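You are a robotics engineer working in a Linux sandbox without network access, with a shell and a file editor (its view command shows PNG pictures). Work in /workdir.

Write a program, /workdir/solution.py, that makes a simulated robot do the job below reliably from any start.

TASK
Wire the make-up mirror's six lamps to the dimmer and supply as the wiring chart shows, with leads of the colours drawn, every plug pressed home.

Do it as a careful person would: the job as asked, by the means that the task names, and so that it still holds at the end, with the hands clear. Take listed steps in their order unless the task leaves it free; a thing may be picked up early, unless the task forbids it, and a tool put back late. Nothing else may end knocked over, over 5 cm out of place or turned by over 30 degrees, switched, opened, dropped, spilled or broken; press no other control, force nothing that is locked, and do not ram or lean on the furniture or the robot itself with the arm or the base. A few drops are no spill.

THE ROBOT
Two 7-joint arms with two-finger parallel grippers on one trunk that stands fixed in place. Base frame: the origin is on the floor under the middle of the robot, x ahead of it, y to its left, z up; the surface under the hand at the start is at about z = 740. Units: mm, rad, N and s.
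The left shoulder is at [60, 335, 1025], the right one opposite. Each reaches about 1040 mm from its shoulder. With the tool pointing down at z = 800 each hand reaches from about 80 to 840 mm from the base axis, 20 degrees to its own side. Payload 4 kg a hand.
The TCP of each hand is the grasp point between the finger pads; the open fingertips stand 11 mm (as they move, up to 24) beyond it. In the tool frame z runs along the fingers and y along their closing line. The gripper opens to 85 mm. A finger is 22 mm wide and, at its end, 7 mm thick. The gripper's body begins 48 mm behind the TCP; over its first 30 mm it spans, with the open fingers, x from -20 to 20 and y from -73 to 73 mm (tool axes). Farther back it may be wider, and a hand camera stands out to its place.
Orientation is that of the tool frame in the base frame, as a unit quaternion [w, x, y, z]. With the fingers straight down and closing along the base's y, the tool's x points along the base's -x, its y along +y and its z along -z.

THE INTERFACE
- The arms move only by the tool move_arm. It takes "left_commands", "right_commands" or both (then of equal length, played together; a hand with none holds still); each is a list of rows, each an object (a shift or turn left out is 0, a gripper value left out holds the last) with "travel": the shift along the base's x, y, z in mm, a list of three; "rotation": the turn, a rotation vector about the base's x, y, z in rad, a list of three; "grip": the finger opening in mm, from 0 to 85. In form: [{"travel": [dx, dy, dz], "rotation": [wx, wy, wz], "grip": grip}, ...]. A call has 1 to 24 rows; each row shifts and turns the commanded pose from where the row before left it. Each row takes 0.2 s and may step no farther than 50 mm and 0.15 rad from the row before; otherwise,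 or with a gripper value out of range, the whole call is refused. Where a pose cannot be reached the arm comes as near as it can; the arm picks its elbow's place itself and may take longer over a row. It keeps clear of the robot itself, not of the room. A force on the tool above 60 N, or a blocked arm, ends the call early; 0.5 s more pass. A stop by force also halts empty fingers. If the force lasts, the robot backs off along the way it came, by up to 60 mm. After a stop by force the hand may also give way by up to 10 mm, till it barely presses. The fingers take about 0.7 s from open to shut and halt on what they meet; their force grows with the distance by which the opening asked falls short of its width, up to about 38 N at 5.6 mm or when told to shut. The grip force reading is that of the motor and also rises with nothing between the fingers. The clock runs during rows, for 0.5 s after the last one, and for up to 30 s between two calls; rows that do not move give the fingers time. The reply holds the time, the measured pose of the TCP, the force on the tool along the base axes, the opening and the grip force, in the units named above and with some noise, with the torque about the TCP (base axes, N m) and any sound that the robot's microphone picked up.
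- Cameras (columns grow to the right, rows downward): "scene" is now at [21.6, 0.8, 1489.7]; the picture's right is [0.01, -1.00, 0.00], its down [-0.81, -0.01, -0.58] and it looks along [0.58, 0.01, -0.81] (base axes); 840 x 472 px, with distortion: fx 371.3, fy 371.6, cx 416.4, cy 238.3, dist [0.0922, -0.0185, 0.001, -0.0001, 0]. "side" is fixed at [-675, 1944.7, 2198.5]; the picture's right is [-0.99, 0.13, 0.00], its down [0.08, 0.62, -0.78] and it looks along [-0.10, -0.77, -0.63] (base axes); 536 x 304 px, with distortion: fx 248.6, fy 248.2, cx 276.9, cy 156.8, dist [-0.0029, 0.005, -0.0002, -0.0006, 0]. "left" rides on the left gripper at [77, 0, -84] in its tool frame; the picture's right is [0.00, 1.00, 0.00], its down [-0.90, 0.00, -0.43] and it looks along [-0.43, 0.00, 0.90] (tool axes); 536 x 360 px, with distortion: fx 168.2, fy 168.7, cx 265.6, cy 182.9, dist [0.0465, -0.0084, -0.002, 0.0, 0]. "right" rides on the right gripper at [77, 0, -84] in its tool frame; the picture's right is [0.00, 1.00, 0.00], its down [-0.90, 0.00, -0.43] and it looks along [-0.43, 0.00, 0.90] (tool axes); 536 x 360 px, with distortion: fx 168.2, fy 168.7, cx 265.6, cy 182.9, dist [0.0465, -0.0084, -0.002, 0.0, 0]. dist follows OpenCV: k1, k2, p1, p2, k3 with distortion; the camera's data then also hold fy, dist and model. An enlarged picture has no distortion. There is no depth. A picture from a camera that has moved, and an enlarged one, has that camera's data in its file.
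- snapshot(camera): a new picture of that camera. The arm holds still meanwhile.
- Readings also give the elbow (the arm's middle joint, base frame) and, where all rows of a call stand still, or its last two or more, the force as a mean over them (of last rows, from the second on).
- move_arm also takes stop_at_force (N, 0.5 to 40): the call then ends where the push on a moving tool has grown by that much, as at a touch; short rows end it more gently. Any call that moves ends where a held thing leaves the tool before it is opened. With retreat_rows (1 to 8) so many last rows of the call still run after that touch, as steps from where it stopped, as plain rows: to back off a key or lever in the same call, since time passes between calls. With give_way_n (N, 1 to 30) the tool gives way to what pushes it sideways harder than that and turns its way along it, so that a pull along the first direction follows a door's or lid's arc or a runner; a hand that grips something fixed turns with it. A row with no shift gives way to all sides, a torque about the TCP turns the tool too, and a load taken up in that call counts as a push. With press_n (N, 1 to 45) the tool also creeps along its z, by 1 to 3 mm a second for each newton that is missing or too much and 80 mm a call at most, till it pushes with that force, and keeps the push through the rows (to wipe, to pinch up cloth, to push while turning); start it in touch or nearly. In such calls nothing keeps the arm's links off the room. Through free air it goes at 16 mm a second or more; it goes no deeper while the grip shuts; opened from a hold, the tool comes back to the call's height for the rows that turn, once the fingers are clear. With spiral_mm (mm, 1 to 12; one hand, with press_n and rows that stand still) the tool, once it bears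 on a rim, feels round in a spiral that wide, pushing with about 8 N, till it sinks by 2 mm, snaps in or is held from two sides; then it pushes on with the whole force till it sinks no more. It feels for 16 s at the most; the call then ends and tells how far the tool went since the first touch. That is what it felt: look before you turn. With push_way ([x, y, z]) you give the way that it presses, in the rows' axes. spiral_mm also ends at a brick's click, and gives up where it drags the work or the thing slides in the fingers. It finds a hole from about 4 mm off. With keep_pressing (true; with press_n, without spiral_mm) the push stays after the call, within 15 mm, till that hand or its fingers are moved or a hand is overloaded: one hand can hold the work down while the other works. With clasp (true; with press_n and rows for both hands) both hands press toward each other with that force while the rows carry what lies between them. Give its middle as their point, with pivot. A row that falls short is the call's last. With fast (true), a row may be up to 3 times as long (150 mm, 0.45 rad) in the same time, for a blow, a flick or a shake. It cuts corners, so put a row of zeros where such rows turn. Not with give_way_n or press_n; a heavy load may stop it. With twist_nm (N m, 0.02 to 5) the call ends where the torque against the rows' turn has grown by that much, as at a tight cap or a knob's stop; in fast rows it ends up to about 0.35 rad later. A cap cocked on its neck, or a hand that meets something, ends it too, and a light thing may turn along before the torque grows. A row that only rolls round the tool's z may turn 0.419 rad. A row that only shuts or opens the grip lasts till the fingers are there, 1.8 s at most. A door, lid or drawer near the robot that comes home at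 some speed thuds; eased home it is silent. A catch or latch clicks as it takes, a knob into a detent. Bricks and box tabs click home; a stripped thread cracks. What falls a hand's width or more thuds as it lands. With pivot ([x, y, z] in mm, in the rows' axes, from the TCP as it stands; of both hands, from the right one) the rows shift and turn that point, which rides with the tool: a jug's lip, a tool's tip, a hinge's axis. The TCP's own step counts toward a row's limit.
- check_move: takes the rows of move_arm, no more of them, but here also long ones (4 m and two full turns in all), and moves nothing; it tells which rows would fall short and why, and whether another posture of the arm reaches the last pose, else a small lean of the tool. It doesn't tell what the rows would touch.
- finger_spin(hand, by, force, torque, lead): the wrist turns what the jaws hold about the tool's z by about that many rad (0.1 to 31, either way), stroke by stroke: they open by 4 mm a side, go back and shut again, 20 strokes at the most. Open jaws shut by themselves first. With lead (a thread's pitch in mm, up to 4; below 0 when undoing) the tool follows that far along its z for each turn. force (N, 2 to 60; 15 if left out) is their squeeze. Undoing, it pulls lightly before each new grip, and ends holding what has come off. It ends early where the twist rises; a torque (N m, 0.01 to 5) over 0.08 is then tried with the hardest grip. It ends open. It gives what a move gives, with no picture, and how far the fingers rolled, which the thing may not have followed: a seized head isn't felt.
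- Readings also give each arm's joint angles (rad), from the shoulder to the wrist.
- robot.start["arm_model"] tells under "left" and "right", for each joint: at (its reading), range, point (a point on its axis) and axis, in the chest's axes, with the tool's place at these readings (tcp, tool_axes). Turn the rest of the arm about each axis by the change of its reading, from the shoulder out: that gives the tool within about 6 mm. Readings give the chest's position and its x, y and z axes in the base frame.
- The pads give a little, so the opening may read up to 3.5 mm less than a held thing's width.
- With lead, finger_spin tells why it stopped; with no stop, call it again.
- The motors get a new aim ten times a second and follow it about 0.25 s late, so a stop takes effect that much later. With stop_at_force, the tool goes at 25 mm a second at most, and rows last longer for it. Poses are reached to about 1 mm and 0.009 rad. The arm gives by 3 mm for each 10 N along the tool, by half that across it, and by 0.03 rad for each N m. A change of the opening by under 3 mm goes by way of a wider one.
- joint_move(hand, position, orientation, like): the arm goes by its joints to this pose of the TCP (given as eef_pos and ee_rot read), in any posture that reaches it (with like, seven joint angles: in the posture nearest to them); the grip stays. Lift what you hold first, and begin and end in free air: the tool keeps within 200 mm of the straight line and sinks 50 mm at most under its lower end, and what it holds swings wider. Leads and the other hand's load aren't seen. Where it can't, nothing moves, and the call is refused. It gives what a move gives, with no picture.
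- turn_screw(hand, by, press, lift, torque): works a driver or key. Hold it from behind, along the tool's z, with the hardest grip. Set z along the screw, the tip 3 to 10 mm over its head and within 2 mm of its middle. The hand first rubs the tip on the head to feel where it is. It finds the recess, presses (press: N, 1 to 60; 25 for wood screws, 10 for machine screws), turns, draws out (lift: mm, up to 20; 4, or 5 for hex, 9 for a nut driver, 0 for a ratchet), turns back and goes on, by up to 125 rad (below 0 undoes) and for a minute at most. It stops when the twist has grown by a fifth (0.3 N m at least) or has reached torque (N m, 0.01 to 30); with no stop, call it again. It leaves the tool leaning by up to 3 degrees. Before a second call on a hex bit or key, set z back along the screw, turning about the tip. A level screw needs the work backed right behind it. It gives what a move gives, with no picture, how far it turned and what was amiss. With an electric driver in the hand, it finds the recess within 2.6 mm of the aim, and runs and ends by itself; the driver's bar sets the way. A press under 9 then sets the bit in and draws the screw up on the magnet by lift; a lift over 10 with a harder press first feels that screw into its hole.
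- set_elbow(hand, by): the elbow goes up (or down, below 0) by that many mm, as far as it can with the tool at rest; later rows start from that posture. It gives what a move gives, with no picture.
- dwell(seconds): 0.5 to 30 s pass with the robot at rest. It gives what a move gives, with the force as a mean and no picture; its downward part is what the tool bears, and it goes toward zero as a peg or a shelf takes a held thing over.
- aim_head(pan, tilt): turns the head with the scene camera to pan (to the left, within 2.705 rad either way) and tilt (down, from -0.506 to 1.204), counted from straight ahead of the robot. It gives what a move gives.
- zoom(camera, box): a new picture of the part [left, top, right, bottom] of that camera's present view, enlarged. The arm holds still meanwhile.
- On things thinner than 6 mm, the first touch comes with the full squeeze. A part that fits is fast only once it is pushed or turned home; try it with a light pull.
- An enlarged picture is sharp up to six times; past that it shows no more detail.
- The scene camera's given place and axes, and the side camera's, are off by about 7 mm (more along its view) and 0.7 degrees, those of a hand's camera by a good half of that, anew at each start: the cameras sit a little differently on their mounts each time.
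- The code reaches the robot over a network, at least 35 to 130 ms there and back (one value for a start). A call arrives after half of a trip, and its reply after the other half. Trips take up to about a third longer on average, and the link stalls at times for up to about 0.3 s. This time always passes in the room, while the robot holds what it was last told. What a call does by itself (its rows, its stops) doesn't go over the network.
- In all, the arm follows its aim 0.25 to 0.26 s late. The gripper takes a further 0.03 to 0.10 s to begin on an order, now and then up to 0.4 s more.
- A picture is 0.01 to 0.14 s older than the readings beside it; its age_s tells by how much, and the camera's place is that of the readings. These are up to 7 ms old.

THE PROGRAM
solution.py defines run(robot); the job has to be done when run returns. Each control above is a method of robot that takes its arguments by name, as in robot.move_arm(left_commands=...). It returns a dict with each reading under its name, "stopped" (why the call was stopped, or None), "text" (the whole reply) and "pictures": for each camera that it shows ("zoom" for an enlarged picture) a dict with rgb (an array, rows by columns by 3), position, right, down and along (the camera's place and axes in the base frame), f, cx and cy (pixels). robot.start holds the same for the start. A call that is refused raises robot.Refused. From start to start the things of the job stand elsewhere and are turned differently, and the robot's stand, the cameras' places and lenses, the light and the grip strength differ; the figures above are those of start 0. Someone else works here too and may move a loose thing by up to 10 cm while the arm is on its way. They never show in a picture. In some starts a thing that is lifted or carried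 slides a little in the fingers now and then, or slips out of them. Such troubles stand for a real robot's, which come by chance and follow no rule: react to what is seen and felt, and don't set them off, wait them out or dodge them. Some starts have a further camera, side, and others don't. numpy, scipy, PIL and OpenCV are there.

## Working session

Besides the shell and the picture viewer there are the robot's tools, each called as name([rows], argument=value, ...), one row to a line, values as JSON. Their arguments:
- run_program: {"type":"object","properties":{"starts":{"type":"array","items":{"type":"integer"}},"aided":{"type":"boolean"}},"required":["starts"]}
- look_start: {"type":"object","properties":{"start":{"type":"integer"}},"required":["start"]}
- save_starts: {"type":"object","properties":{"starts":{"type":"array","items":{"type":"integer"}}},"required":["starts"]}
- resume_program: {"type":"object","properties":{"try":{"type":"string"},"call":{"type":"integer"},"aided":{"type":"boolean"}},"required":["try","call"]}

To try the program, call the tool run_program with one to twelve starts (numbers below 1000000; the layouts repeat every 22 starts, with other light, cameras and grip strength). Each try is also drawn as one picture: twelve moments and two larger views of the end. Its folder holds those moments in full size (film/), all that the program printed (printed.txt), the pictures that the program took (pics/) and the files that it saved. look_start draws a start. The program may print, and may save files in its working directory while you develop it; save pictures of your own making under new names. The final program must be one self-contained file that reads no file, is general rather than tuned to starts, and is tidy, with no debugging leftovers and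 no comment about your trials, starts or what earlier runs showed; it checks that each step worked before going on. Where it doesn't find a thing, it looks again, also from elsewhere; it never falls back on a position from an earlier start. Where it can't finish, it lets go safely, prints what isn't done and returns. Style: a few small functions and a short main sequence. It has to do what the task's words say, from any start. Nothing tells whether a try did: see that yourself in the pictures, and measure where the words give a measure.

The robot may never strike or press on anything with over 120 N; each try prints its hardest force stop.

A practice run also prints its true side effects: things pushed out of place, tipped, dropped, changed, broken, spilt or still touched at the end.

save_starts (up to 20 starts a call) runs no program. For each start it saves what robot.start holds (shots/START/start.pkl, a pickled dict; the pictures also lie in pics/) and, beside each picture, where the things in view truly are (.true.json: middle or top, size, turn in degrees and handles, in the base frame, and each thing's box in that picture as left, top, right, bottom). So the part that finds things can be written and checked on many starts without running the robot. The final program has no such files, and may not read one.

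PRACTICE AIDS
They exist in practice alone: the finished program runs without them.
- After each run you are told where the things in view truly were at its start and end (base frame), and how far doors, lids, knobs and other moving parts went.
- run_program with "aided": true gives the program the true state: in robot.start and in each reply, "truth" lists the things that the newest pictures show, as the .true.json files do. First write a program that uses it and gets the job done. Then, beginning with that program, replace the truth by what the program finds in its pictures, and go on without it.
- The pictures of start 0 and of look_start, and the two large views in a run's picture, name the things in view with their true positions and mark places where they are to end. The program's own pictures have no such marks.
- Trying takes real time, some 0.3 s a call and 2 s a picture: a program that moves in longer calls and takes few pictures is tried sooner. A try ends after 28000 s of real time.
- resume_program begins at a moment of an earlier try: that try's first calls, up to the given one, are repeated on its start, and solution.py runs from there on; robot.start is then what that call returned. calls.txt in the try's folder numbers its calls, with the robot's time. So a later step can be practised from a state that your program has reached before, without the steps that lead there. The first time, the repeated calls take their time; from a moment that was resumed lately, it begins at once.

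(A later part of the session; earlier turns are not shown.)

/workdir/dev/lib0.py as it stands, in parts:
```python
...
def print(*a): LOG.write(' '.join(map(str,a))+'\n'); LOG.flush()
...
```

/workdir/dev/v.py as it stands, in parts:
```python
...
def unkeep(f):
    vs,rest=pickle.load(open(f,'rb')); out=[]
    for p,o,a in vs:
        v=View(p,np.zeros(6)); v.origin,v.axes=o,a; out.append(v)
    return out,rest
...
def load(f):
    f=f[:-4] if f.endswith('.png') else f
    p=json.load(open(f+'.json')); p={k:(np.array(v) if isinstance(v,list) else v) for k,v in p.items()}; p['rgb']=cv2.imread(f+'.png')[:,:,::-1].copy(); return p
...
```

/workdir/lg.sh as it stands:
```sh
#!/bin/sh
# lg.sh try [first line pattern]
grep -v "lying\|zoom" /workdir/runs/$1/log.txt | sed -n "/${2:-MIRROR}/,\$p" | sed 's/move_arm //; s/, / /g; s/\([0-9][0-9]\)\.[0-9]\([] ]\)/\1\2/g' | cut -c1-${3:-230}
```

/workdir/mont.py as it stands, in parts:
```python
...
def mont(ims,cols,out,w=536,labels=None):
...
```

```bash
cd /workdir; for s in 9 13 19; do echo "=== $s"; ./lg.sh 017_start$s "" 150 | grep -v "^  #" | grep -v "pressed.*True" | head -110; done
```

```text
=== 9
MIRROR [ 648.24 -130.91  774.77] 0.34 [ 5.06 -4.91 -7.74  1.32  0.01 -0.35] [-1.77 -1.13 -0.34  0.36 -0.19 -0.29] [ 5.47  1.26 -0.15  0.47  1.22 -0.3 
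LEAD Lead(colour='white' left='5 IN' right='4 OUT') {'left': array([105.  37.]) 'right': array([-90.  33.])}
   choose 2.89 right Plug(tip=array([ 446.85 -332   745.97]) axis=array([-0.08 -1.    0.  ])) 1 0.00
   INHAND right [ 0.3 -0.4  0.7  0.1] t 81.60
   hanging [-9.77 -3.14 -1.44] [0.14 0.17 0.98] 0.74 0.73 gap 0.08
   watch [-0.4  2.2  0.2] [-0.4  2.2  0.2] [-0.4  2.2  0.2] [-0.4  2.2  0.2] [ 0.6  2.2 -0.8]
   INHAND left [ 1.9  0.2 -1.8  0.9] t 100.20
   hanging [-2.9   5.32  8.09] [-0.09 -0.23  0.97] 0.73 0.70 gap 0.92
   watch [ 0.6  1.6 -0.4] [ 0.6  1.6 -0.4] [ 0.6  1.6 -0.4] [-0.4  1.6 -1.4]
   INHAND right [-0.3  0.6  1.7  1.7] t 122.30
LEAD Lead(colour='white' left='6 IN' right='5 OUT') {'left': array([95. 33.]) 'right': array([-105.   33.])}
   choose 3.03 left Plug(tip=array([434.28 159.55 745.97]) axis=array([-0.27  0.96  0.  ])) 1 0.00
   INHAND left [2.1 0.1 0.2 0.5] t 171.10
   hanging [-14.19  -5.92   0.68] [ 0.12 -0.14  0.98] 0.74 0.75 gap 0.88
   watch [ 0.   1.9 -1. ] [-1.   1.9  0. ] [-1.   1.9  0. ] [-1.   1.9  0. ] [-1.   1.9  0. ]
   INHAND right [-0.2 -0.3  2.1 -1. ] t 190.10
   hanging [-2.2  -6.32  6.44] [-0.1   0.2   0.97] 0.73 0.61 gap 0.19
   watch [-1.1  1.4  0.3] [-2.1 -1.6 -2.7] [-3.1 -3.6 -3.7] [-1.1 -3.6 -3.7]
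   INHAND left [-0.8  1.4  5.9  5.8] t 211.20
   SLID left [-2.4 -0.3  0.7 -0. ] t 236.20
LEAD Lead(colour='red' left='supply OUT' right='dimmer IN') {'left': array([90. 33.]) 'right': array([-90.  33.])}
   choose 6.09 left Plug(tip=array([750.27 196.33 745.97]) axis=array([0.31 0.95 0.  ])) 1 0.00
   INHAND left [ 1.5 -0.2  1.4  0. ] t 272.60
   hanging [-5.26 -3.94 -4.27] [ 0.08 -0.11  0.99] 0.81 0.71 gap 1.15
   watch [0.1 1.9 0. ] [-1.9  0.9  0. ] [-1.9  0.9  0. ] [ 0.1  0.9 -1. ]
   INHAND right [-0.6 -0.   1.7 -0.2] t 291.00
   hanging [-0.44 -6.86  4.14] [-0.11  0.22  0.97] 0.76 0.61 gap 0.00
   watch [-0.9  2.   0.6] [-2.9 -0.  -1.4] [-4.9 -1.  -1.4] [-0.9 -3.  -2.4]
   INHAND left [-0.6  0.2  3.8  3.9] t 312.20
   SLID left [-1.9 -0.6  0.7  0.1] t 335.40
LEAD Lead(colour='blue' left='3 OUT' right='4 IN') {'left': array([90. 33.]) 'right': array([-90.  33.])}
   choose 5.22 left Plug(tip=array([664.23 198.15 745.97]) axis=array([0.22 0.97 0.  ])) 1 0.00
   INHAND left [ 2.1 -0.1  0.2  0.5] t 373.80
   hanging [ 13.17 -11.15  -5.06] [-0.08 -0.07  0.99] 0.75 0.74 gap 0.79
   watch [-0.4  2.1 -1.2] [-0.4  3.1 -1.2] [-0.4  3.1 -1.2] [-1.4  3.1 -1.2]
   INHAND right [-1.4 -0.5  3.1  0. ] t 393.70
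   hanging [ 0.99 56.56  2.53] [-0.16 -0.09  0.98] 0.56 0.47 gap 2.95
   watch [-1.3 -6.6 -2.8]
SETBACK the fingers didn't shut on the plug
   hanging [  1.68 -12.01  -7.56] [-0.07  0.29  0.95] 0.76 0.66 gap 0.10
   watch [0.  2.2 0.3] [0.  2.2 0.3] [0.  2.2 0.3] [1.  2.2 0.3]
   INHAND left [ 1.6  0.5 -1.6  0.7] t 427.70
LEAD Lead(colour='white' left='dimmer OUT' right='1 IN') {'left': array([90. 33.]) 'right': array([-90.  33.])}
   choose 5.48 right Plug(tip=array([ 671.99 -385.25  745.97]) axis=array([-0.33 -0.94  0.  ])) 1 0.00
   hanging [-13.69   0.47   0.02] [0.13 0.14 0.98] 0.75 0.76 gap 0.37
   hanging [-4.19  5.38  6.99] [-0.08 -0.23  0.97] 0.72 0.77 gap 0.62
LEAD Lead(colour='white' left='1 OUT' right='2 IN') {'left': array([90. 33.]) 'right': array([-90.  33.])}
   choose 6.26 right Plug(tip=array([ 581.43 -388.99  745.97]) axis=array([0.03 1.   0.  ])) -1 0.00
   INHAND right [ 1.1 -0.3  0.7  0. ] t 570.80
   hanging [ 66.84 -48.12 -15.91] [0.28 0.01 0.96] 0.24 0.22 gap 3.03
SETBACK the hanging plug doesn't show
   hanging [ 98.62 -51.94 -32.13] [-0.31  0.85  0.42] 0.12 0.28 gap 2.17
SETBACK the hanging plug doesn't show
   hanging [ 69.28 -48.38  -6.07] [0.29 0.05 0.96] 0.12 0.23 gap 2.48
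SETBACK the hanging plug doesn't show
   hanging [ 69.46 -47.14  -3.02] [0.29 0.02 0.96] 0.28 0.27 gap 2.46
SETBACK the hanging plug doesn't show
   hanging [106.17 -51.33 -41.99] [-0.17  0.09  0.98] 0.40 0.27 gap 2.26
SETBACK the hanging plug doesn't show
   hanging [ 65.81 -47.85  -8.51] [0.3  0.02 0.95] 0.23 0.24 gap 1.12
SETBACK the hanging plug doesn't show
   hanging [ 66.91 -48.04 -15.69] [0.28 0.02 0.96] 0.24 0.27 gap 2.14
SETBACK the hanging plug doesn't show
   hanging [ 70.42 -48.01  -3.92] [0.28 0.03 0.96] 0.29 0.26 gap 1.50
SETBACK the hanging plug doesn't show
   hanging [105  -51.34 -39.67] [-0.17  0.1   0.98] 0.40 0.26 gap 0.61
SETBACK the hanging plug doesn't show
   hanging [ 67.79 -48.99 -11.76] [0.29 0.07 0.96] 0.23 0.29 gap 0.40
SETBACK the hanging plug doesn't show
   hanging [ 63.94 -48.35  -8.74] [0.29 0.05 0.96] 0.29 0.26 gap 0.90
SETBACK the hanging plug doesn't show
=== 13
MIRROR [596  -30.75 774.91] -0.15 [ 1.02  0.26  4.5  -0.46  0.49 -0.57] [ 1.69 -0.09  2.69 -0.05 -0.54 -0.04] [-0.01  2.64  2.33 -0.3  -0.52  0.04]
LEAD Lead(colour='white' left='5 IN' right='4 OUT') {'left': array([90. 33.]) 'right': array([-90.  33.])}
   choose 2.19 left Plug(tip=array([351.98 188.83 746.11]) axis=array([-0.15  0.99  0.  ])) 1 0.00
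   INHAND left [2.1 0.5 0.5 0.2] t 72.10
   hanging [-11.08  -3.39  -4.81] [ 0.12 -0.17  0.98] 0.81 0.54 gap 1.17
   watch [1.2 0.3 0.4] [-1.8 -1.7  0.4] [-1.8 -1.7  0.4] [-0.8 -1.7  0.4]
   INHAND right [-0.4  0.2  0.   1. ] t 88.10
   hanging [-4.3  -7.16  8.69] [-0.1   0.22  0.97] 0.72 0.63 gap 0.09
   watch [ 1.4  1.3 -0.1] [-0.6 -3.7 -4.1] [-0.6 -0.7 -2.1] [-0.6 -0.7 -2.1] [-1.6 -0.7 -4.1]
   INHAND left [1.2 0.3 3.1 0.8] t 109.20
LEAD Lead(colour='white' left='6 IN' right='5 OUT') {'left': array([90. 33.]) 'right': array([-105.   33.])}
   choose 3.03 right Plug(tip=array([ 459.26 -310.71  746.11]) axis=array([ 0.01 -1.    0.  ])) 1 0.00
   INHAND right [ 0.3 -0.4  0.6  0. ] t 158.10
   hanging [-12.54   2.4    0.21] [0.15 0.1  0.98] 0.77 0.73 gap 0.36
   watch [ 0.7  0.6 -0.6] [-0.3  1.6 -0.6] [-0.3  1.6 -0.6] [-0.3  1.6 -0.6] [-0.3  0.6 -0.6]
   INHAND left [ 1.3  0.1  0.1 -0. ] t 175.60
   hanging [-8.33  3.85  8.83] [-0.09 -0.2   0.98] 0.78 0.73 gap 0.99
   watch [ 1.4  1.1 -0.3] [ 0.4  0.1 -0.3] [-0.6  2.1 -2.3] [-0.6  2.1 -2.3] [-0.6  2.1 -1.3]
   INHAND right [ 0.2 -0.5  2.9  1.8] t 196.60
LEAD Lead(colour='red' left='supply OUT' right='dimmer IN') {'left': array([90. 33.]) 'right': array([-90.  33.])}
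   choose 5.17 left Plug(tip=array([684.61 318.94 746.11]) axis=array([-0.44  0.9   0.  ])) 1 0.00
   INHAND left [ 2.9 -0.1  1.   0. ] t 244.90
   hanging [-7.34  2.04 -1.4 ] [ 0.05 -0.13  0.99] 0.81 0.75 gap 0.81
   watch [ 0.5 -0.1 -0. ] [-4.5 -5.1 -0. ] [-4.5 -5.1 -0. ] [ 1.5 -3.1 -0. ]
   INHAND right [ 2.2  0.4 -1.5 -0.7] t 263.80
   hanging [ -5.91 -11.72   6.23] [-0.09  0.25  0.96] 0.78 0.67 gap 0.26
   watch [ 1.   0.8 -0.7] [ 1.   0.8 -0.7] [ 1.   0.8 -0.7] [ 1.   0.8 -0.7] [-0.   1.8 -1.7]
   INHAND left [ 2.  -0.3  0.3  1.8] t 284.80
LEAD Lead(colour='blue' left='3 OUT' right='4 IN') {'left': array([90. 33.]) 'right': array([-90.  33.])}
   choose 3.96 left Plug(tip=array([548.62 311.68 746.11]) axis=array([0.22 0.97 0.  ])) 1 0.00
   INHAND left [ 2.8 -0.2 -0.8 -0.7] t 332.20
   hanging [-3.93 26.08 -8.51] [ 0.05 -0.18  0.98] 0.80 0.77 gap 1.75
   watch [ 1.1 -2.2  0.1] [ -2.9 -25   0.1] [ -3.9 -25  -0.9] [  5.1 -21  -0.9]
SETBACK the fingers didn't shut on the plug
   hanging [ -3.61   9.96 -13.76] [ 0.06 -0.1   0.99] 0.81 0.78 gap 1.44
   watch [ 0.7 -0.  -0.7] [-3.3 -6.   0.3] [-3.3 -6.   0.3] [ 0.7 -5.   0.3]
   INHAND right [ 2.9 -0.2 -2.9 -0.1] t 372.70
   hanging [ -1.78 -12   -4.03] [-0.08  0.33  0.94] 0.78 0.63 gap 0.02
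   watch [ 0.8  1.1 -0.4] [ 0.8  1.1 -0.4] [ 0.8  1.1 -0.4] [-0.2  0.1 -1.4]
   INHAND left [1.2 0.5 0.5 1.6] t 393.10
LEAD Lead(colour='white' left='dimmer OUT' right='1 IN') {'left': array([90. 33.]) 'right': array([-90.  33.])}
   choose 3.51 right Plug(tip=array([ 506.77 -251.57  746.11]) axis=array([-0.15 -0.99  0.  ])) 1 0.00
   INHAND right [0.1 0.1 0.2 0.1] t 447.20
   hanging [-16.57   4.1    2.04] [0.13 0.12 0.98] 0.75 0.74 gap 0.63
   watch [ 0.7  1.  -0.5] [ 0.7  1.  -0.5] [ 0.7  1.  -0.5] [ 0.7  1.  -0.5] [-0.3  1.  -0.5]
   INHAND left [ 0.5  0.2 -1.  -2.2] t 465.40
   hanging [-7.39  6.33  8.44] [-0.09 -0.21  0.97] 0.78 0.68 gap 0.87
   watch [1.4 0.6 0.1] [1.4 0.6 0.1] [1.4 0.6 0.1] [-0.6  0.6 -0.9]
   SLID left [-0.  -0.4 -0.2  1.8] t 485.60
   INHAND right [ 1.1 -0.3  0.7 -0.3] t 485.60
LEAD Lead(colour='white' left='1 OUT' right='2 IN') {'left': array([90. 33.]) 'right': array([-90.  33.])}
   choose 4.53 right Plug(tip=array([ 600.84 -307.33  746.11]) axis=array([ 0.46 -0.89  0.  ])) 1 0.00
   hanging [-15.54   4.42  -3.36] [0.15 0.14 0.98] 0.76 0.74 gap 0.26
   hanging [-6.05  9.82 11.36] [-0.1  -0.2   0.97] 0.77 0.69 gap 0.80
LEAD Lead(colour='white' left='2 OUT' right='3 IN') {'left': array([75. 33.]) 'right': array([-90.  33.])}
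   choose 48.73 right Plug(tip=array([ 783.49 -247.78  746.11]) axis=array([ 0.17 -0.98  0.  ])) 1 0.28
SETBACK the fingers didn't shut on the plug
   choose 50.52 right Plug(tip=array([ 785.37 -247.86  746.11]) axis=array([ 0.17 -0.98  0.  ])) 1 0.28
SETBACK the fingers didn't shut on the plug
   choose 49.75 right Plug(tip=array([ 785.46 -247.08  746.11]) axis=array([ 0.15 -0.99  0.  ])) 1 0.28
SETBACK the fingers didn't shut on the plug
   choose 49.01 right Plug(tip=array([ 785.02 -246.69  746.11]) axis=array([ 0.15 -0.99  0.  ])) 1 0.28
SETBACK the fingers didn't shut on the plug
   choose 50.57 right Plug(tip=array([ 787.55 -246.62  746.11]) axis=array([ 0.12 -0.99  0.  ])) 1 0.28
SETBACK the fingers didn't shut on the plug
   choose 53.27 right Plug(tip=array([ 792.74 -245.35  746.11]) axis=array([ 0.11 -0.99  0.  ])) 1 0.38
SETBACK the fingers didn't shut on the plug
   choose 52.68 right Plug(tip=array([ 795.37 -245.18  746.11]) axis=array([ 0.06 -1.    0.  ])) 1 0.38
SETBACK the fingers didn't shut on the plug
   choose 53.48 right Plug(tip=array([ 796.95 -245.04  746.11]) axis=array([ 0.06 -1.    0.  ])) 1 0.38
SETBACK the fingers didn't shut on the plug
   choose 54.44 right Plug(tip=array([ 797.81 -245.19  746.11]) axis=array([ 0.06 -1.    0.  ])) 1 0.38
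SETBACK the fingers didn't shut on the plug
   choose 56.09 right Plug(tip=array([ 799.02 -245.    746.11]) axis=array([ 0.01 -1.    0.  ])) 1 0.38
SETBACK the fingers didn't shut on the plug
   choose 56.54 right Plug(tip=array([ 799.24 -244.65  746.11]) axis=array([ 0.06 -1.    0.  ])) 1 0.38
SETBACK the fingers didn't shut on the plug
   choose 63.60 right Plug(tip=array([ 803.01 -244.38  746.11]) axis=array([ 0.01 -1.    0.  ])) 1 0.38
SETBACK the fingers didn't shut on the plug
=== 19
MIRROR [646.93  70.18 774.79] -0.07 [ 3.    6.04  9.46 -0.67 -0.64  0.63] [ 0.05  1.43  0.89 -0.6  -0.23  0.01] [ 1.12 -0.84  8.95 -0.45  0.21 -0.41]
LEAD Lead(colour='white' left='5 IN' right='4 OUT') {'left': array([90. 33.]) 'right': array([-90.  33.])}
   choose 3.16 right Plug(tip=array([369.28 -57.98 745.99]) axis=array([ 0.58 -0.81  0.  ])) 1 0.00
   INHAND right [ 1.2 -0.1  0.5  0. ] t 72.70
   hanging [-11.31   7.19  -1.14] [0.15 0.14 0.98] 0.80 0.78 gap 0.36
   watch [ 0.4 -0.1 -0.2] [-0.6 -0.1 -0.2] [-0.6 -0.1 -0.2] [-0.6 -0.1 -0.2] [ 0.4 -0.1 -0.2]
   INHAND left [ 0.5 -0.   0.9 -1. ] t 88.60
   hanging [-7.13  8.33  9.26] [-0.1  -0.2   0.97] 0.72 0.60 gap 0.25
   watch [ 1.1 -0.4 -0.6] [-0.9  5.6 -3.6] [-1.9  5.6 -3.6] [-0.9  5.6 -3.6]
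   INHAND right [-1.8 -1.1  7.   8.6] t 108.70
   SLID right [-1.   0.4  4.7 10] t 128.60
   pressed [ 2.53  0.71 -2.45] False
SETBACK the plug didn't snap in
   SLID right [-3.   0.2  3.  -0.6] t 167.70
LEAD Lead(colour='white' left='6 IN' right='5 OUT') {'left': array([90. 33.]) 'right': array([-105.   33.])}
   choose 3.62 left Plug(tip=array([506.13 428.34 745.99]) axis=array([-0.08  1.    0.  ])) 1 0.00
   INHAND left [0.9 0.1 0.6 0.1] t 198.30
   hanging [-16.03  -3.3    2.84] [ 0.12 -0.15  0.98] 0.74 0.73 gap 1.08
   watch [ 1.2  0.2 -0.1] [ 0.2 -0.8 -0.1] [ 0.2 -0.8 -0.1] [ 0.2 -0.8 -0.1] [ 1.2 -0.8 -0.1]
   INHAND right [ 0.7 -0.3 -0.7 -0.3] t 215.70
   hanging [-5.27 -7.15 10.81] [-0.09  0.21  0.97] 0.76 0.69 gap 0.46
   watch [ 0.3 -0.7 -0.1] [-0.7 -1.7 -2.1] [-0.7 -0.7 -2.1] [-1.7 -3.7 -3.1] [-1.7 -4.7 -3.1]
   INHAND left [-1.8  0.5  5.9  3.6] t 236.80
LEAD Lead(colour='red' left='supply OUT' right='dimmer IN') {'left': array([90. 33.]) 'right': array([-95.  45.])}
   choose 5.56 left Plug(tip=array([696.03 447.77 745.99]) axis=array([0.2  0.98 0.  ])) 1 0.00
   INHAND left [ 1.3 -0.3 -0.1  0.6] t 286.00
   hanging [-19.32 -19.83  -0.67] [ 0.18 -0.05  0.98] 0.81 0.69 gap 0.81
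   watch [ 1.5  0.8 -0.6] [ 5.5 10 -2.6] [ 5.5 10 -2.6] [ 5.5 10 -2.6] [-3.5 12 -4.6]
SETBACK the fingers didn't shut on the plug
   hanging [-12.48  -5.47  -5.82] [ 0.11 -0.14  0.98] 0.81 0.65 gap 1.16
   watch [ 0.6 -0.6 -0.5] [ 0.6 -0.6 -0.5] [ 0.6 -0.6 -0.5] [-0.4 -0.6  0.5]
   INHAND right [ 1.   0.  -1.1 -0. ] t 325.90
   hanging [-4.96 -5.94  6.81] [-0.12  0.24  0.96] 0.77 0.68 gap 0.01
   watch [ 1.   0.1 -0.1] [-0.  -1.9 -1.1] [-0.  -0.9 -0.1] [-0.   0.1 -1.1] [-0.  -0.9 -1.1]
   INHAND left [ 0.7 -0.2  1.2  0.9] t 347.40
LEAD Lead(colour='blue' left='3 OUT' right='4 IN') {'left': array([90. 33.]) 'right': array([-90.  33.])}
   choose 8.71 left Plug(tip=array([609  401.64 745.99]) axis=array([-0.17  0.99  0.  ])) 1 0.00
   INHAND left [ 1.3 -0.4  0.8 -0.6] t 395.60
   hanging [ -8.8  -11.04  -9.17] [ 0.04 -0.03  1.  ] 0.82 0.70 gap 0.72
   watch [ 0.9  0.  -0.1] [ 0.9  0.  -0.1] [ 0.9  0.  -0.1] [-0.1  0.  -0.1]
   INHAND right [ 0.3 -0.3 -0.3  1. ] t 413.70
   hanging [ -1.96 -19.82  -5.23] [-0.04  0.31  0.95] 0.78 0.64 gap 0.26
   watch [ 1.   1.  -1.1] [ 1.   6.  -1.1] [ 1.   6.  -1.1] [ 1.   6.  -1.1] [ 2.   6.  -1.1]
   INHAND left [ 5.1  0.  -3.5  1.6] t 436.00
LEAD Lead(colour='white' left='dimmer OUT' right='1 IN') {'left': array([90. 33.]) 'right': array([-90.  33.])}
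   choose 4.43 right Plug(tip=array([ 586  -158   745.99]) axis=array([-0.4  -0.92  0.  ])) 1 0.00
   INHAND right [ 1.4 -0.4  1.2  0. ] t 493.20
   hanging [-12.58   4.32  -3.37] [0.16 0.16 0.97] 0.77 0.78 gap 0.17
   watch [ 0.7 -0.2  0.1] [-0.3  0.8  0.1] [-0.3  0.8  0.1] [-0.3  0.8  0.1] [-0.3  0.8  0.1]
   INHAND left [ 0.8 -0.4  0.1 -1.5] t 513.70
   hanging [-6.16  9.56 11.51] [-0.13 -0.19  0.97] 0.72 0.59 gap 0.46
   watch [1.2 0.3 0.2] [-1.8  6.3 -4.8] [-1.8  5.3 -3.8] [-0.8  4.3 -4.8]
   INHAND right [ 1.  -1.2  5.9  5.7] t 533.80
LEAD Lead(colour='white' left='1 OUT' right='2 IN') {'left': array([90. 33.]) 'right': array([-90.  33.])}
   choose 5.33 right Plug(tip=array([ 676  -177.53  745.99]) axis=array([-0.03 -1.    0.  ])) 1 0.00
   hanging [-13.34   4.14  -1.32] [0.13 0.14 0.98] 0.79 0.79 gap 0.09
   hanging [-3.1   7.74 10.83] [-0.09 -0.24  0.97] 0.72 0.67 gap 0.29
LEAD Lead(colour='white' left='2 OUT' right='3 IN') {'left': array([75. 33.]) 'right': array([-90.  33.])}
   choose 37.22 left Plug(tip=array([883.61 418.72 745.99]) axis=array([-0.84 -0.55  0.  ])) -1 0.28
SETBACK the plug isn't where it lay
   choose 37.83 left Plug(tip=array([884.06 418.85 745.99]) axis=array([-0.84 -0.55  0.  ])) -1 0.28
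SETBACK the plug isn't where it lay
   choose 37.82 left Plug(tip=array([884.06 418.85 745.99]) axis=array([-0.84 -0.55  0.  ])) -1 0.28
SETBACK the plug isn't where it lay
   choose 37.82 left Plug(tip=array([884.06 418.85 745.99]) axis=array([-0.84 -0.55  0.  ])) -1 0.28
SETBACK the plug isn't where it lay
   choose 37.83 left Plug(tip=array([884.06 418.85 745.99]) axis=array([-0.84 -0.55  0.  ])) -1 0.28
SETBACK the plug isn't where it lay
   choose 37.69 left Plug(tip=array([882.97 418.38 745.99]) axis=array([-0.85 -0.53  0.  ])) -1 0.28
SETBACK the plug isn't where it lay
   choose 37.22 left Plug(tip=array([883.61 418.72 745.99]) axis=array([-0.84 -0.55  0.  ])) -1 0.28
SETBACK the plug isn't where it lay
   choose 37.83 left Plug(tip=array([884.06 418.85 745.99]) axis=array([-0.84 -0.55  0.  ])) -1 0.28
SETBACK the plug isn't where it lay
   choose 37.83 left Plug(tip=array([884.06 418.85 745.99]) axis=array([-0.84 -0.55  0.  ])) -1 0.28
SETBACK the plug isn't where it lay
   choose 37.82 left Plug(tip=array([884.06 418.85 745.99]) axis=array([-0.84 -0.55  0.  ])) -1 0.28
SETBACK the plug isn't where it lay
   choose 37.79 left Plug(tip=array([884.06 418.89 745.99]) axis=array([-0.84 -0.55  0.  ])) -1 0.28
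SETBACK the plug isn't where it lay
   choose 37.22 left Plug(tip=array([883.61 418.72 745.99]) axis=array([-0.84 -0.55  0.  ])) -1 0.28
SETBACK the plug isn't where it lay
```

```bash
cd /workdir && ls runs/017_start1 | head -50; ./lg.sh 017_start1 "6 IN" 230 | head -30
```

```text
cal.pkl
calls.txt
end024.pkl
film
film.png
hang005.pkl
hang006.pkl
hang013.pkl
hang014.pkl
hang015.pkl
hang016.pkl
hang017.pkl
hang018.pkl
hang019.pkl
hang020.pkl
hang021.pkl
hang022.pkl
hang023.pkl
held007.pkl
held008.pkl
log.txt
pics
printed.txt
solution.py
surv001.pkl
surv002.pkl
surv003.pkl
surv004.pkl
surv009.pkl
surv010.pkl
surv011.pkl
surv012.pkl
LEAD Lead(colour='white' left='6 IN' right='5 OUT') {'left': array([90. 33.]) 'right': array([-105.   33.])}
  # 86 t 143.70 L [399 472 1020] F[0.7 0.8 0.5] w24 q[-0.3 0.2 0.2 1.8 -0.0 1.2 0.4] ey351 R [418 -336 1019] F[-0.3 -0.6 0.0] w23 q[0.1 0.2 0.1 1.8 -0.0 1.2 0.0] ey-331  
   choose 3.08 left Plug(tip=array([460.12 340.57 745.26]) axis=array([ 0.2  -0.98  0.  ])) 1 0.00
  # 91 t 150.80 L [399 472 1020] F[0.5 -0.8 -0.4] w50 q[-0.3 0.2 0.2 1.8 -0.0 1.2 0.4] ey351  
  # 92 t 153.50 L [467 317 963] F[0.7 -0.7 -0.3] w50 q[-0.1 0.3 -0.2 1.7 0.1 1.1 1.3] ey349  
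  # 93 t 155.70 L [461 321 826] F[0.7 -0.8 0.5] w50 q[-0.1 0.5 -0.1 2.0 0.1 0.6 1.3] ey347  
  # 95 t 156.90 L [461 321 826] F[0.4 -0.3 0.4] w21 q[-0.1 0.5 -0.1 2.0 0.1 0.6 1.3] ey351  
  # 96 t 158.70 L [464 318 778] F[0.3 0.0 0.0] w21 q[-0.0 0.6 -0.1 2.0 0.1 0.5 1.2] ey344  
  # 97 t 160.00 L [463 320 778] F[0.0 -0.5 -1.0] w21 q[-0.0 0.6 -0.1 2.0 0.1 0.5 1.2] ey348  
  # 98 t 161.20 L [464 320 764] F[0.1 0.1 0.5] w21 q[-0.0 0.7 -0.1 2.0 0.1 0.5 1.2] ey348 {'stop_at_force': 8} 
  # 99 t 162.50 L [464 320 764] F[0.8 -0.5 0.2] w10 q[-0.0 0.7 -0.1 2.0 0.1 0.5 1.2] ey348  
  # 100 t 165.50 L [461 318 1036] F[0.5 0.5 0.4] w10 q[-0.1 0.2 -0.1 1.6 0.0 1.3 1.3] ey343  
   INHAND left [ 0.7 -0.2 -0.3  0.3] t 165.50
  # 101 t 166.70 L [350 319 1033] F[-0.7 -0.5 -0.4] w10 q[-0.1 -0.0 -0.1 1.9 -0.0 1.2 1.3] ey333  
  # 102 t 167.90 R [418 -336 1019] F[-0.4 -0.5 0.2] w70 q[0.1 0.2 0.1 1.8 -0.0 1.2 0.0] ey-331  
  # 103 t 170.60 L [349 61 1061] F[-0.5 -0.3 0.0] w10 q[0.4 0.2 -0.5 1.6 0.1 1.4 0.7] ey301 R [390 -119 910] F[0.7 0.4 0.6] w70 q[0.2 0.4 0.1 2.0 -0.7 1.0 -0.9] ey-302  
  # 104 t 172.70 R [368 -58 881] F[0.3 0.5 0.4] w70 q[0.3 0.5 0.0 2.0 -0.8 0.8 -0.9] ey-274  
   hanging [ 75.85 -59.63 -12.94] [-0.17 -0.77  0.61] 0.16 0.36 gap 0.31
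SETBACK the hanging plug doesn't show
  # 107 t 178.20 L [348 55 945] F[-0.2 0.2 -0.4] w10 q[0.3 0.3 -0.1 2.0 -0.7 0.9 -1.1] ey302 R [349 -130 949] F[0.4 -0.8 -0.1] w70 q[0.2 0.3 0.1 2.1 -0.7 1.0 -0.9] ey-307  
  # 108 t 179.10 R [349 -130 949] F[-0.1 0.0 0.0] w70 q[0.2 0.3 0.1 2.1 -0.7 1.0 -0.9] ey-309  
  # 109 t 183.90 L [348 58 1063] F[0.4 0.4 -0.7] w10 q[0.4 0.2 -0.5 1.6 0.1 1.4 0.7] ey298 R [388 -119 911] F[-0.1 -0.7 -0.6] w70 q[0.2 0.4 0.1 2.0 -0.7 1.0 -0.9] ey-296  
  # 110 t 186.00 R [365 -59 881] F[-0.5 0.3 0.3] w70 q[0.3 0.5 0.0 2.0 -0.8 0.8 -0.9] ey-272  
   hanging [ 45.83 -35.91  40.54] [ 0.27 -0.65  0.71] 0.25 0.16 gap 0.96
SETBACK the hanging plug doesn't show
  # 113 t 191.60 L [349 55 948] F[-0.7 0.0 0.0] w10 q[0.3 0.3 -0.1 2.0 -0.7 0.9 -1.1] ey301 R [351 -130 949] F[-0.3 -0.8 0.4] w70 q[0.2 0.3 0.1 2.1 -0.7 1.1 -0.9] ey-309  
  # 114 t 192.40 R [351 -130 949] F[0.1 0.0 0.8] w70 q[0.2 0.3 0.1 2.1 -0.7 1.1 -0.9] ey-312  
  # 115 t 197.30 L [347 58 1061] F[-0.5 -0.6 -0.1] w10 q[0.4 0.2 -0.5 1.6 0.1 1.4 0.7] ey300 R [389 -118 911] F[-0.2 0.3 -0.2] w70 q[0.2 0.4 0.1 2.0 -0.7 1.0 -0.9] ey-300  
  # 116 t 199.30 R [370 -58 882] F[-0.1 0.3 -0.8] w70 q[0.3 0.5 0.0 2.0 -0.8 0.8 -0.9] ey-272  
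   hanging [ 74.99 -75.44  -9.68] [-0.13  0.85  0.51] 0.19 0.26 gap 1.70
```

```bash
cd /workdir && cat mont.py && cat > dev/raw.py <<'E'
from v import *
ims=[];lab=[]
cols,width=int(sys.argv[1]),int(sys.argv[2])
for f in sys.argv[3:]:
    vs,rest=unkeep(f)
    for v in vs: ims.append(v.rgb[:,:,::-1].copy()); lab.append(f.split('start')[-1][:-4])
mont(ims,cols,'/workdir/v/a.png',width,lab)
E
cd dev && python3 raw.py 2 800 ../runs/017_start1/hang013.pkl $(ls ../runs/017_start9/hang*.pkl | tail -11 | head -1) ../runs/017_start13/end*.pkl ../runs/017_start19/end*.pkl
```

```text
import sys,cv2,numpy as np
def mont(ims,cols,out,w=536,labels=None):
    ims=[cv2.resize(i,(w,int(i.shape[0]*w/i.shape[1])),interpolation=cv2.INTER_AREA if w<i.shape[1] else cv2.INTER_CUBIC) for i in ims]
    h=max(i.shape[0] for i in ims)
    rows=(len(ims)+cols-1)//cols
    M=np.zeros((rows*h,cols*w,3),np.uint8)
    for k,i in enumerate(ims):
        r,c=divmod(k,cols)
        if i.ndim==2: i=np.dstack([i]*3)
        M[r*h:r*h+i.shape[0],c*w:c*w+i.shape[1]]=i
        if labels is not None: cv2.putText(M,str(labels[k]),(c*w+4,r*h+14),0,0.45,(0,255,255),1)
    cv2.imwrite(out,M)
if __name__=='__main__':
    out=sys.argv[1]; cols=int(sys.argv[2]); w=int(sys.argv[3])
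    fs=sys.argv[4:]
    mont([cv2.imread(f) for f in fs],cols,out,w,[f.split('/')[-1][:-4] for f in fs])
```

View /workdir/v/a.png

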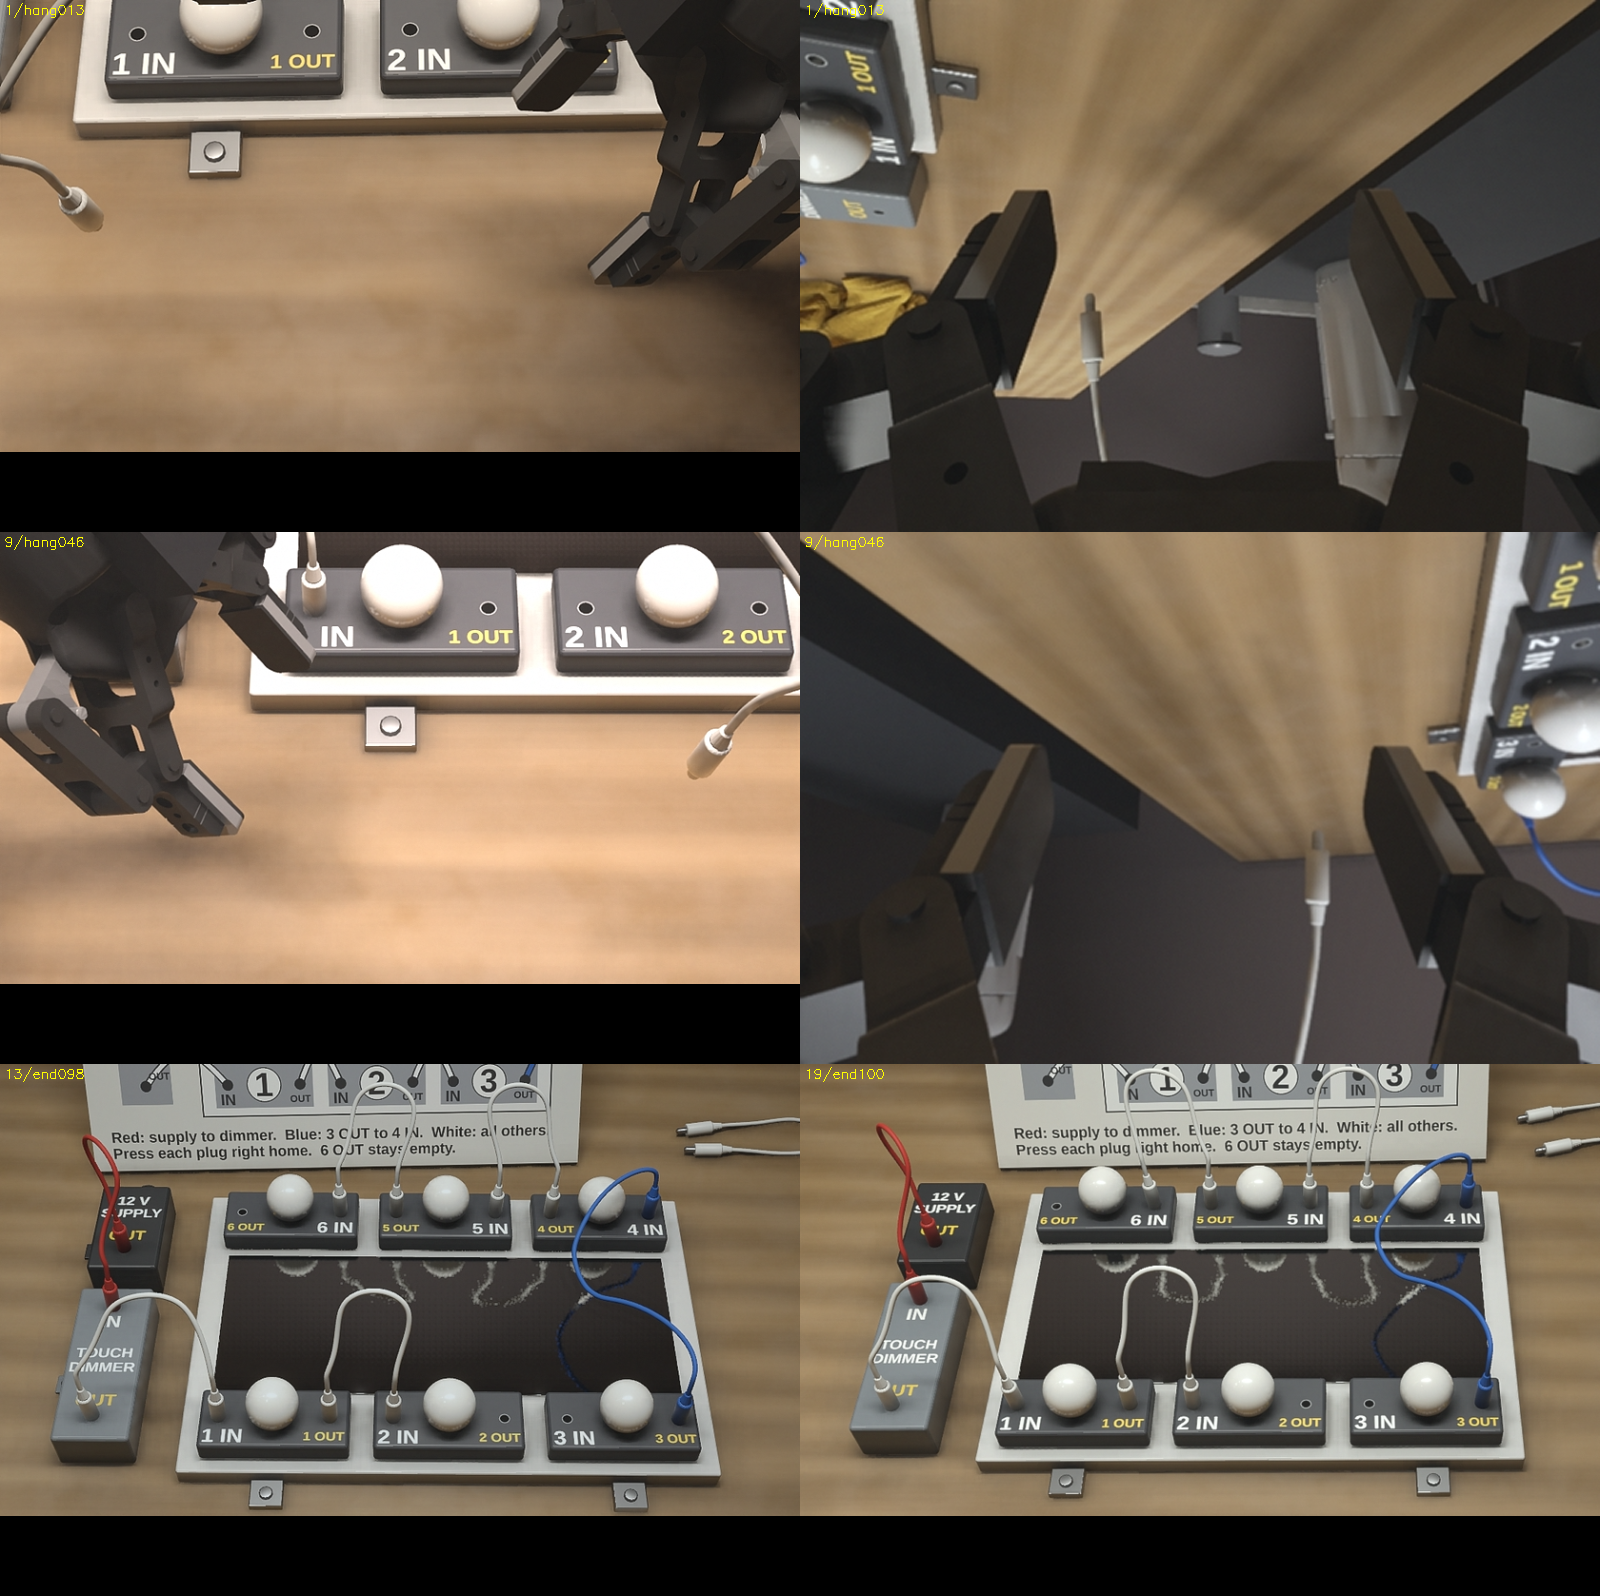

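```bash
cd /workdir && ./lg.sh 017_start4 "# 76 " 330 | head -16; echo; ./lg.sh 017_start13 "2 OUT" 250 | head -14; python3 - <<'E'
import pickle,numpy as np
L=pickle.load(open('/workdir/dev/layouts.pkl','rb'))
print(type(L), len(L)); k=list(L)[0] if isinstance(L,dict) else 0; print(str(L[k])[:900])
E
```

```text
  # 76 t 127.10 L [745 -163 821] F[0.1 0.0 0.2] w10 q[0.6 1.3 0.3 0.5 -0.8 1.0 -2.1] ey120  
  # 77 t 131.20 L [746 -163 808] F[0.8 0.0 0.8] w10 q[0.6 1.3 0.3 0.6 -0.8 1.0 -2.1] ey126 {'press_n': 18} ['the left tool went since the first touch: [0.1 -0.3 -7.3]' 'heard: snap' 'stopped in row 4 (left hand): it sank and bears again or is held from two sides; the commanded pose is now the measured one']
   pressed [ 2.09 -0.38 -9.29] True
  # 79 t 132.80 R [745 -221 822] F[-0.3 -0.2 1.1] w10 q[-0.0 1.2 0.2 0.7 -0.8 1.4 -1.3] ey-346  
  # 80 t 134.10 R [746 -221 821] F[-0.2 -1.8 1.4] w10 q[-0.0 1.2 0.2 0.7 -0.8 1.4 -1.3] ey-345  
  # 81 t 135.30 R [747 -219 821] F[-1.4 -2.0 4.8] w10 q[-0.0 1.2 0.2 0.7 -0.8 1.4 -1.3] ey-345  
  # 82 t 140.00 R [747 -219 813] F[0.1 -0.7 0.4] w10 q[-0.1 1.2 0.2 0.7 -0.8 1.4 -1.2] ey-359 {'press_n': 18} ['the right tool went since the first touch: [0.0 -0.4 -8.7]' 'stopped in row 4 (right hand): it sank and bears again or is held from two sides; the commanded pose is now the measured one']
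   SLID right [-0.3  0.3  2.8  9.2] t 140.00
   pressed [ 2.12  3.35 -4.46] False
SETBACK the plug didn't snap in
  # 83 t 141.60 L [744 -161 809] F[4.2 -2.4 -7.0] w11 q[0.6 1.3 0.3 0.5 -0.8 1.0 -2.1] ey122 R [748 -220 833] F[0.4 0.0 -0.5] w10 q[-0.1 1.2 0.2 0.7 -0.8 1.4 -1.2] ey-355  
  # 84 t 142.80 L [743 -161 933] F[1.2 1.4 8.8] w6.7 q[0.6 1.1 0.3 0.5 -0.8 1.1 -2.2] ey135 R [747 -218 904] F[1.7 -0.1 0.1] w10 q[-0.1 1.1 0.2 0.6 -0.8 1.5 -1.3] ey-354  ['heard: pop']
   SLID left [-14   1.   12  19] t 142.80
  # 85 t 146.50 L [395 51 933] F[-0.6 0.0 0.3] w6.7 q[0.4 0.4 0.1 1.9 -0.7 1.0 -1.1] ey268 R [397 -54 949] F[0.0 0.4 -0.7] w10 q[0.3 0.4 0.0 1.9 -0.7 1.0 -1.1] ey-280  
   SLID left [-12  -0.   15  14] t 146.50
  # 86 t 148.30 L [394 58 919] F[-0.5 0.4 -0.7] w6.7 q[0.5 0.3 0.1 2.2 -1.1 0.5 -1.3] ey289 R [396 -57 916] F[0.2 -0.4 -0.2] w10 q[0.3 0.4 0.0 2.1 -0.9 0.7 -1.2] ey-285  

LEAD Lead(colour='white' left='2 OUT' right='3 IN') {'left': array([75. 33.]) 'right': array([-90.  33.])}
  # 373 t 603.40 L [399 472 1020] F[0.1 -0.2 -0.1] w24 q[-0.1 0.2 0.4 1.8 -0.1 1.2 0.5] ey342 R [419 -335 1021] F[1.1 -0.2 0.0] w24 q[0.2 0.2 0.2 1.8 -0.0 1.2 0.1] ey-324  
  # 374 joint_move t 605.10 L [399 470 1019] F[-0.2 -0.1 1.3] w24 q[-0.3 0.2 0.1 1.8 -0.0 1.2 0.4] ey359  
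   choose 48.73 right Plug(tip=array([ 783.49 -247.78  746.11]) axis=array([ 0.17 -0.98  0.  ])) 1 0.28
  # 379 t 611.30 R [419 -335 1021] F[-0.2 -0.3 0.0] w50 q[0.2 0.2 0.2 1.8 -0.0 1.2 0.1] ey-324  
  # 380 t 614.20 R [780 -269 966] F[0.0 0.5 -0.2] w50 q[0.2 0.9 0.5 0.8 -0.4 1.2 -1.3] ey-255  
  # 381 t 616.30 R [765 -268 827] F[-0.3 0.3 0.0] w50 q[0.3 1.0 0.4 1.1 -0.5 0.9 -1.2] ey-240  
  # 383 t 617.30 R [765 -268 827] F[-0.1 0.1 0.0] w22 q[0.3 1.0 0.4 1.1 -0.5 0.9 -1.2] ey-240  
  # 384 t 619.00 R [777 -270 783] F[-0.2 -0.2 0.3] w22 q[0.2 1.1 0.4 1.1 -0.5 0.8 -1.2] ey-245  
  # 385 t 620.20 R [774 -269 783] F[-0.6 -0.2 -0.5] w22 q[0.3 1.0 0.4 1.1 -0.5 0.8 -1.2] ey-241  
  # 386 t 621.30 R [779 -268 770] F[-0.3 0.5 -0.3] w22 q[0.3 1.1 0.4 1.1 -0.5 0.8 -1.2] ey-245 {'stop_at_force': 8} 
  # 387 t 622.50 R [780 -267 773] F[-0.5 0.1 3.1] w0.1 q[0.2 1.1 0.4 1.1 -0.5 0.8 -1.2] ey-245  
SETBACK the fingers didn't shut on the plug
  # 388 t 623.40 R [778 -268 771] F[0.4 0.1 0.9] w24 q[0.3 1.1 0.4 1.1 -0.5 0.8 -1.2] ey-242  
<class 'list'> 22
(np.float64(592.0), np.float64(-57.0), np.float64(-0.017453292519943295), array([[ 744.,  236.,  745.],
       [ 787.,  227.,  745.],
       [ 578.,  278.,  745.],
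       [ 622.,  272.,  745.],
       [ 361.,  203.,  745.],
       [ 399.,  182.,  745.],
       [ 395., -280.,  745.],
       [ 439., -278.,  745.],
       [ 518., -350.,  745.],
       [ 558., -333.,  745.]]))
```

```bash
cd /workdir && cat dev/t6.py; python3 - <<'E'
import pickle,json
s=pickle.load(open('/workdir/shots/0/start.pkl','rb'))
print(json.dumps(s['arm_model']['right'])[:1500])
E
```

```text
import v as V
from v import *
L=pickle.load(open('layouts.pkl','rb'))
for k in (0,4,9,19,7):
    m=Mirror(np.array([L[k][0],L[k][1],774.3]),0.)
    print(k,m.centre)
    for i,lead in enumerate(CHART):
        b=obstacles(m,CHART[:i]); out=[]
        for h,s in zip(SIDE,m.sockets(lead[1:])):
            p=plan_socket(h,s,b); pose=holding_pose(h,Plug(s-BARREL*UP,UP),*p)
            out.append(f"{np.degrees(p).round()} awk {awkwardness(h,pose,b):.1f} r {np.linalg.norm(pose.arm(h)):.0f} roll {np.degrees(nearest_angle(pose.facing-bearing(pose.arm(h)),0)):.0f}")
        print('   ',lead.left,*out)
V.log=lambda *a: print(*[round(float(x),2) if isinstance(x,(float,np.floating)) else x for x in a])
m,c=cal('011_start11')
for f,sp in zip(sorted(glob.glob('/workdir/runs/011_start11/pics/*zoom.png'))[-4:],[(-200,-280),(-200,300),(130,-280),(130,300)]):
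    t=time.time(); r=survey(View(load(f),c['scene']),m,m.to_base((*sp,BODY_R-SOCKET_HEIGHT))); print(time.time()-t,[(middle(p)[:2].round(),col,round(float(cl),2)) for p,col,cl in r])
{"at": [-0.73758, 0.65188, -1.47393, 1.57551, 0.64996, 1.50744, 2.38237], "range": [[-3.05433, 3.05433], [-2.19911, 2.19911], [-3.05433, 3.05433], [0.03491, 2.53073], [-3.05433, 3.05433], [-2.04204, 2.04204], [-3.05433, 3.05433]], "point": [[60.0, -330.0, -128.4], [56.4, -334.0, 0.0], [146.5, -424.5, 167.2], [237.7, -506.5, 338.3], [385.3, -359.5, 329.2], [461.9, -286.7, 322.6], [461.9, -286.5, 155.1]], "axis": [[0.0, 0.0, 1.0], [0.6725, 0.7401, 0.0], [-0.4489, 0.408, -0.795], [-0.5205, 0.6038, 0.6038], [-0.7242, -0.6867, 0.0624], [-0.6881, 0.7256, -0.0003], [-0.0009, -0.0004, 1.0]], "slides": [false, false, false, false, false, false, false], "tcp": [462.0, -286.4, 13.1], "tool_axes": [[-1.0, 0.0003, -0.0009], [0.0003, 1.0, 0.0004], [0.0009, 0.0004, -1.0]]}
```

```bash
cd /workdir && ./lg.sh 017_start19 "INHAND left" 220 | head -22; grep -n "" runs/017_start19/calls.txt | sed -n '55,68p' | cut -c1-150; python3 - <<'E'
import json
for s in range(22):
    T=json.load(open(f'/workdir/shots/{s}/pics/000_scene.true.json'))
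    T=T if isinstance(T,list) else T.get('things',T)
    if s==0: print([t['name'] for t in T])
E
```

```text
   INHAND left [ 0.5 -0.   0.9 -1. ] t 88.60
  # 56 t 90.30 L [397 94 1032] F[0.6 -0.2 -0.6] w10 q[0.8 0.3 0.3 1.6 -0.1 1.3 -2.1] ey250 R [397 -81 954] F[0.7 -0.6 0.0] w10 q[0.5 0.3 0.2 2.0 -0.7 0.9 1.8] ey-282  
  # 57 t 91.90 R [397 -96 948] F[0.1 -0.5 -0.3] w10 q[0.4 0.3 0.2 2.0 -0.7 0.9 1.9] ey-288 {'stop_at_force': 3} 
  # 58 t 93.30 R [397 -96 949] F[0.2 0.1 0.8] w70 q[0.4 0.3 0.2 2.0 -0.7 0.9 1.9] ey-284  
  # 59 t 94.20 R [397 -135 966] F[0.2 0.3 0.8] w70 q[0.4 0.2 0.3 2.0 -0.7 1.0 1.9] ey-302  
  # 60 t 95.00 R [396 -135 966] F[-0.1 -0.2 0.7] w70 q[0.4 0.2 0.3 2.0 -0.7 1.0 1.9] ey-302  
  # 61 t 99.80 L [397 49 1030] F[0.5 -0.1 0.2] w10 q[0.9 0.3 0.3 1.5 -0.1 1.3 -2.2] ey227 R [436 -119 912] F[0.4 -0.6 -0.6] w70 q[0.6 0.6 0.7 1.8 -0.9 1.3 -0.7] ey-198  
  # 62 t 101.70 R [415 -59 883] F[0.5 -0.1 0.7] w70 q[0.7 0.6 0.7 1.9 -1.0 1.2 -0.7] ey-176  
   hanging [-7.13  8.33  9.26] [-0.1  -0.2   0.97] 0.72 0.60 gap 0.25
  # 65 t 104.30 R [394 0.7 889] F[0.2 0.2 0.2] w70 q[0.7 0.6 0.6 1.9 -1.2 1.2 -0.7] ey-166  
  # 66 t 105.50 R [392 -0.5 890] F[0.2 -0.7 -0.2] w70 q[0.7 0.6 0.6 1.9 -1.2 1.2 -0.7] ey-170  
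  # 67 t 106.90 R [392 -0.5 890] F[-0.5 -0.7 -0.6] w11 q[0.7 0.6 0.6 1.9 -1.2 1.2 -0.7] ey-170  
   watch [ 1.1 -0.4 -0.6] [-0.9  5.6 -3.6] [-1.9  5.6 -3.6] [-0.9  5.6 -3.6]
  # 68 t 108.70 L [395 56 919] F[0.2 0.4 0.5] w10 q[0.2 0.4 -0.1 2.1 -0.9 0.7 -1.2] ey300 R [397 -56 918] F[-0.2 0.6 -0.9] w11 q[0.8 0.4 0.7 2.1 -1.1 1.0 -1.0] ey-204  
   INHAND right [-1.8 -1.1  7.   8.6] t 108.70
  # 69 t 111.40 L [749 46 884] F[0.3 0.2 -0.3] w10 q[0.2 1.2 0.1 0.6 -0.7 1.4 -1.6] ey265 R [744 -31 886] F[-0.8 0.0 -0.4] w11 q[0.3 1.2 0.6 0.6 -1.2 1.5 -1.5] ey-208  
  # 70 t 112.30 L [746 41 848] F[-0.4 0.2 -1.1] w10 q[0.2 1.2 0.1 0.6 -0.7 1.3 -1.6] ey264 R [747 -26 848] F[-0.5 0.7 0.8] w11 q[0.3 1.2 0.6 0.6 -1.2 1.4 -1.5] ey-201  
  # 72 t 113.80 L [746 35 822] F[-0.6 0.2 -0.1] w10 q[0.2 1.2 0.1 0.6 -0.7 1.3 -1.6] ey255  
  # 73 t 117.10 L [747 36 809] F[0.5 -0.5 0.5] w10 q[0.2 1.2 0.1 0.6 -0.7 1.2 -1.5] ey260 {'press_n': 18} ['the left tool went since the first touch: [0.3 0.1 -6.8]' 'heard: snap' 'stopped in row 4 (left hand): it sank a
   pressed [ 1.25 -0.03 -9.28] True
  # 75 t 118.50 R [746 -20 822] F[1.1 -0.3 1.3] w11 q[0.4 1.3 0.6 0.6 -1.2 1.4 -1.5] ey-196  
  # 76 t 119.70 R [747 -20 822] F[0.2 -0.8 1.9] w11 q[0.4 1.3 0.6 0.6 -1.2 1.4 -1.5] ey-197  
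55:55 88.6 s move_arm
56:56 90.3 s move_arm
57:57 91.9 s move_arm
58:58 93.3 s move_arm
59:59 94.2 s move_arm
60:60 95.0 s move_arm
61:61 99.8 s move_arm
62:62 101.7 s move_arm
63:63 101.8 s zoom
64:64 101.9 s zoom
65:65 104.3 s move_arm
66:66 105.5 s move_arm
67:67 106.9 s move_arm
68:68 108.7 s move_arm
['red link lead', 'red barrel plug', 'red barrel plug', 'blue link lead', 'blue barrel plug', 'blue barrel plug', 'white link lead', 'white barrel plug', 'white barrel plug', 'white link lead', 'white barrel plug', 'white barrel plug', 'white link lead', 'white barrel plug', 'white barrel plug', 'white link lead']
```

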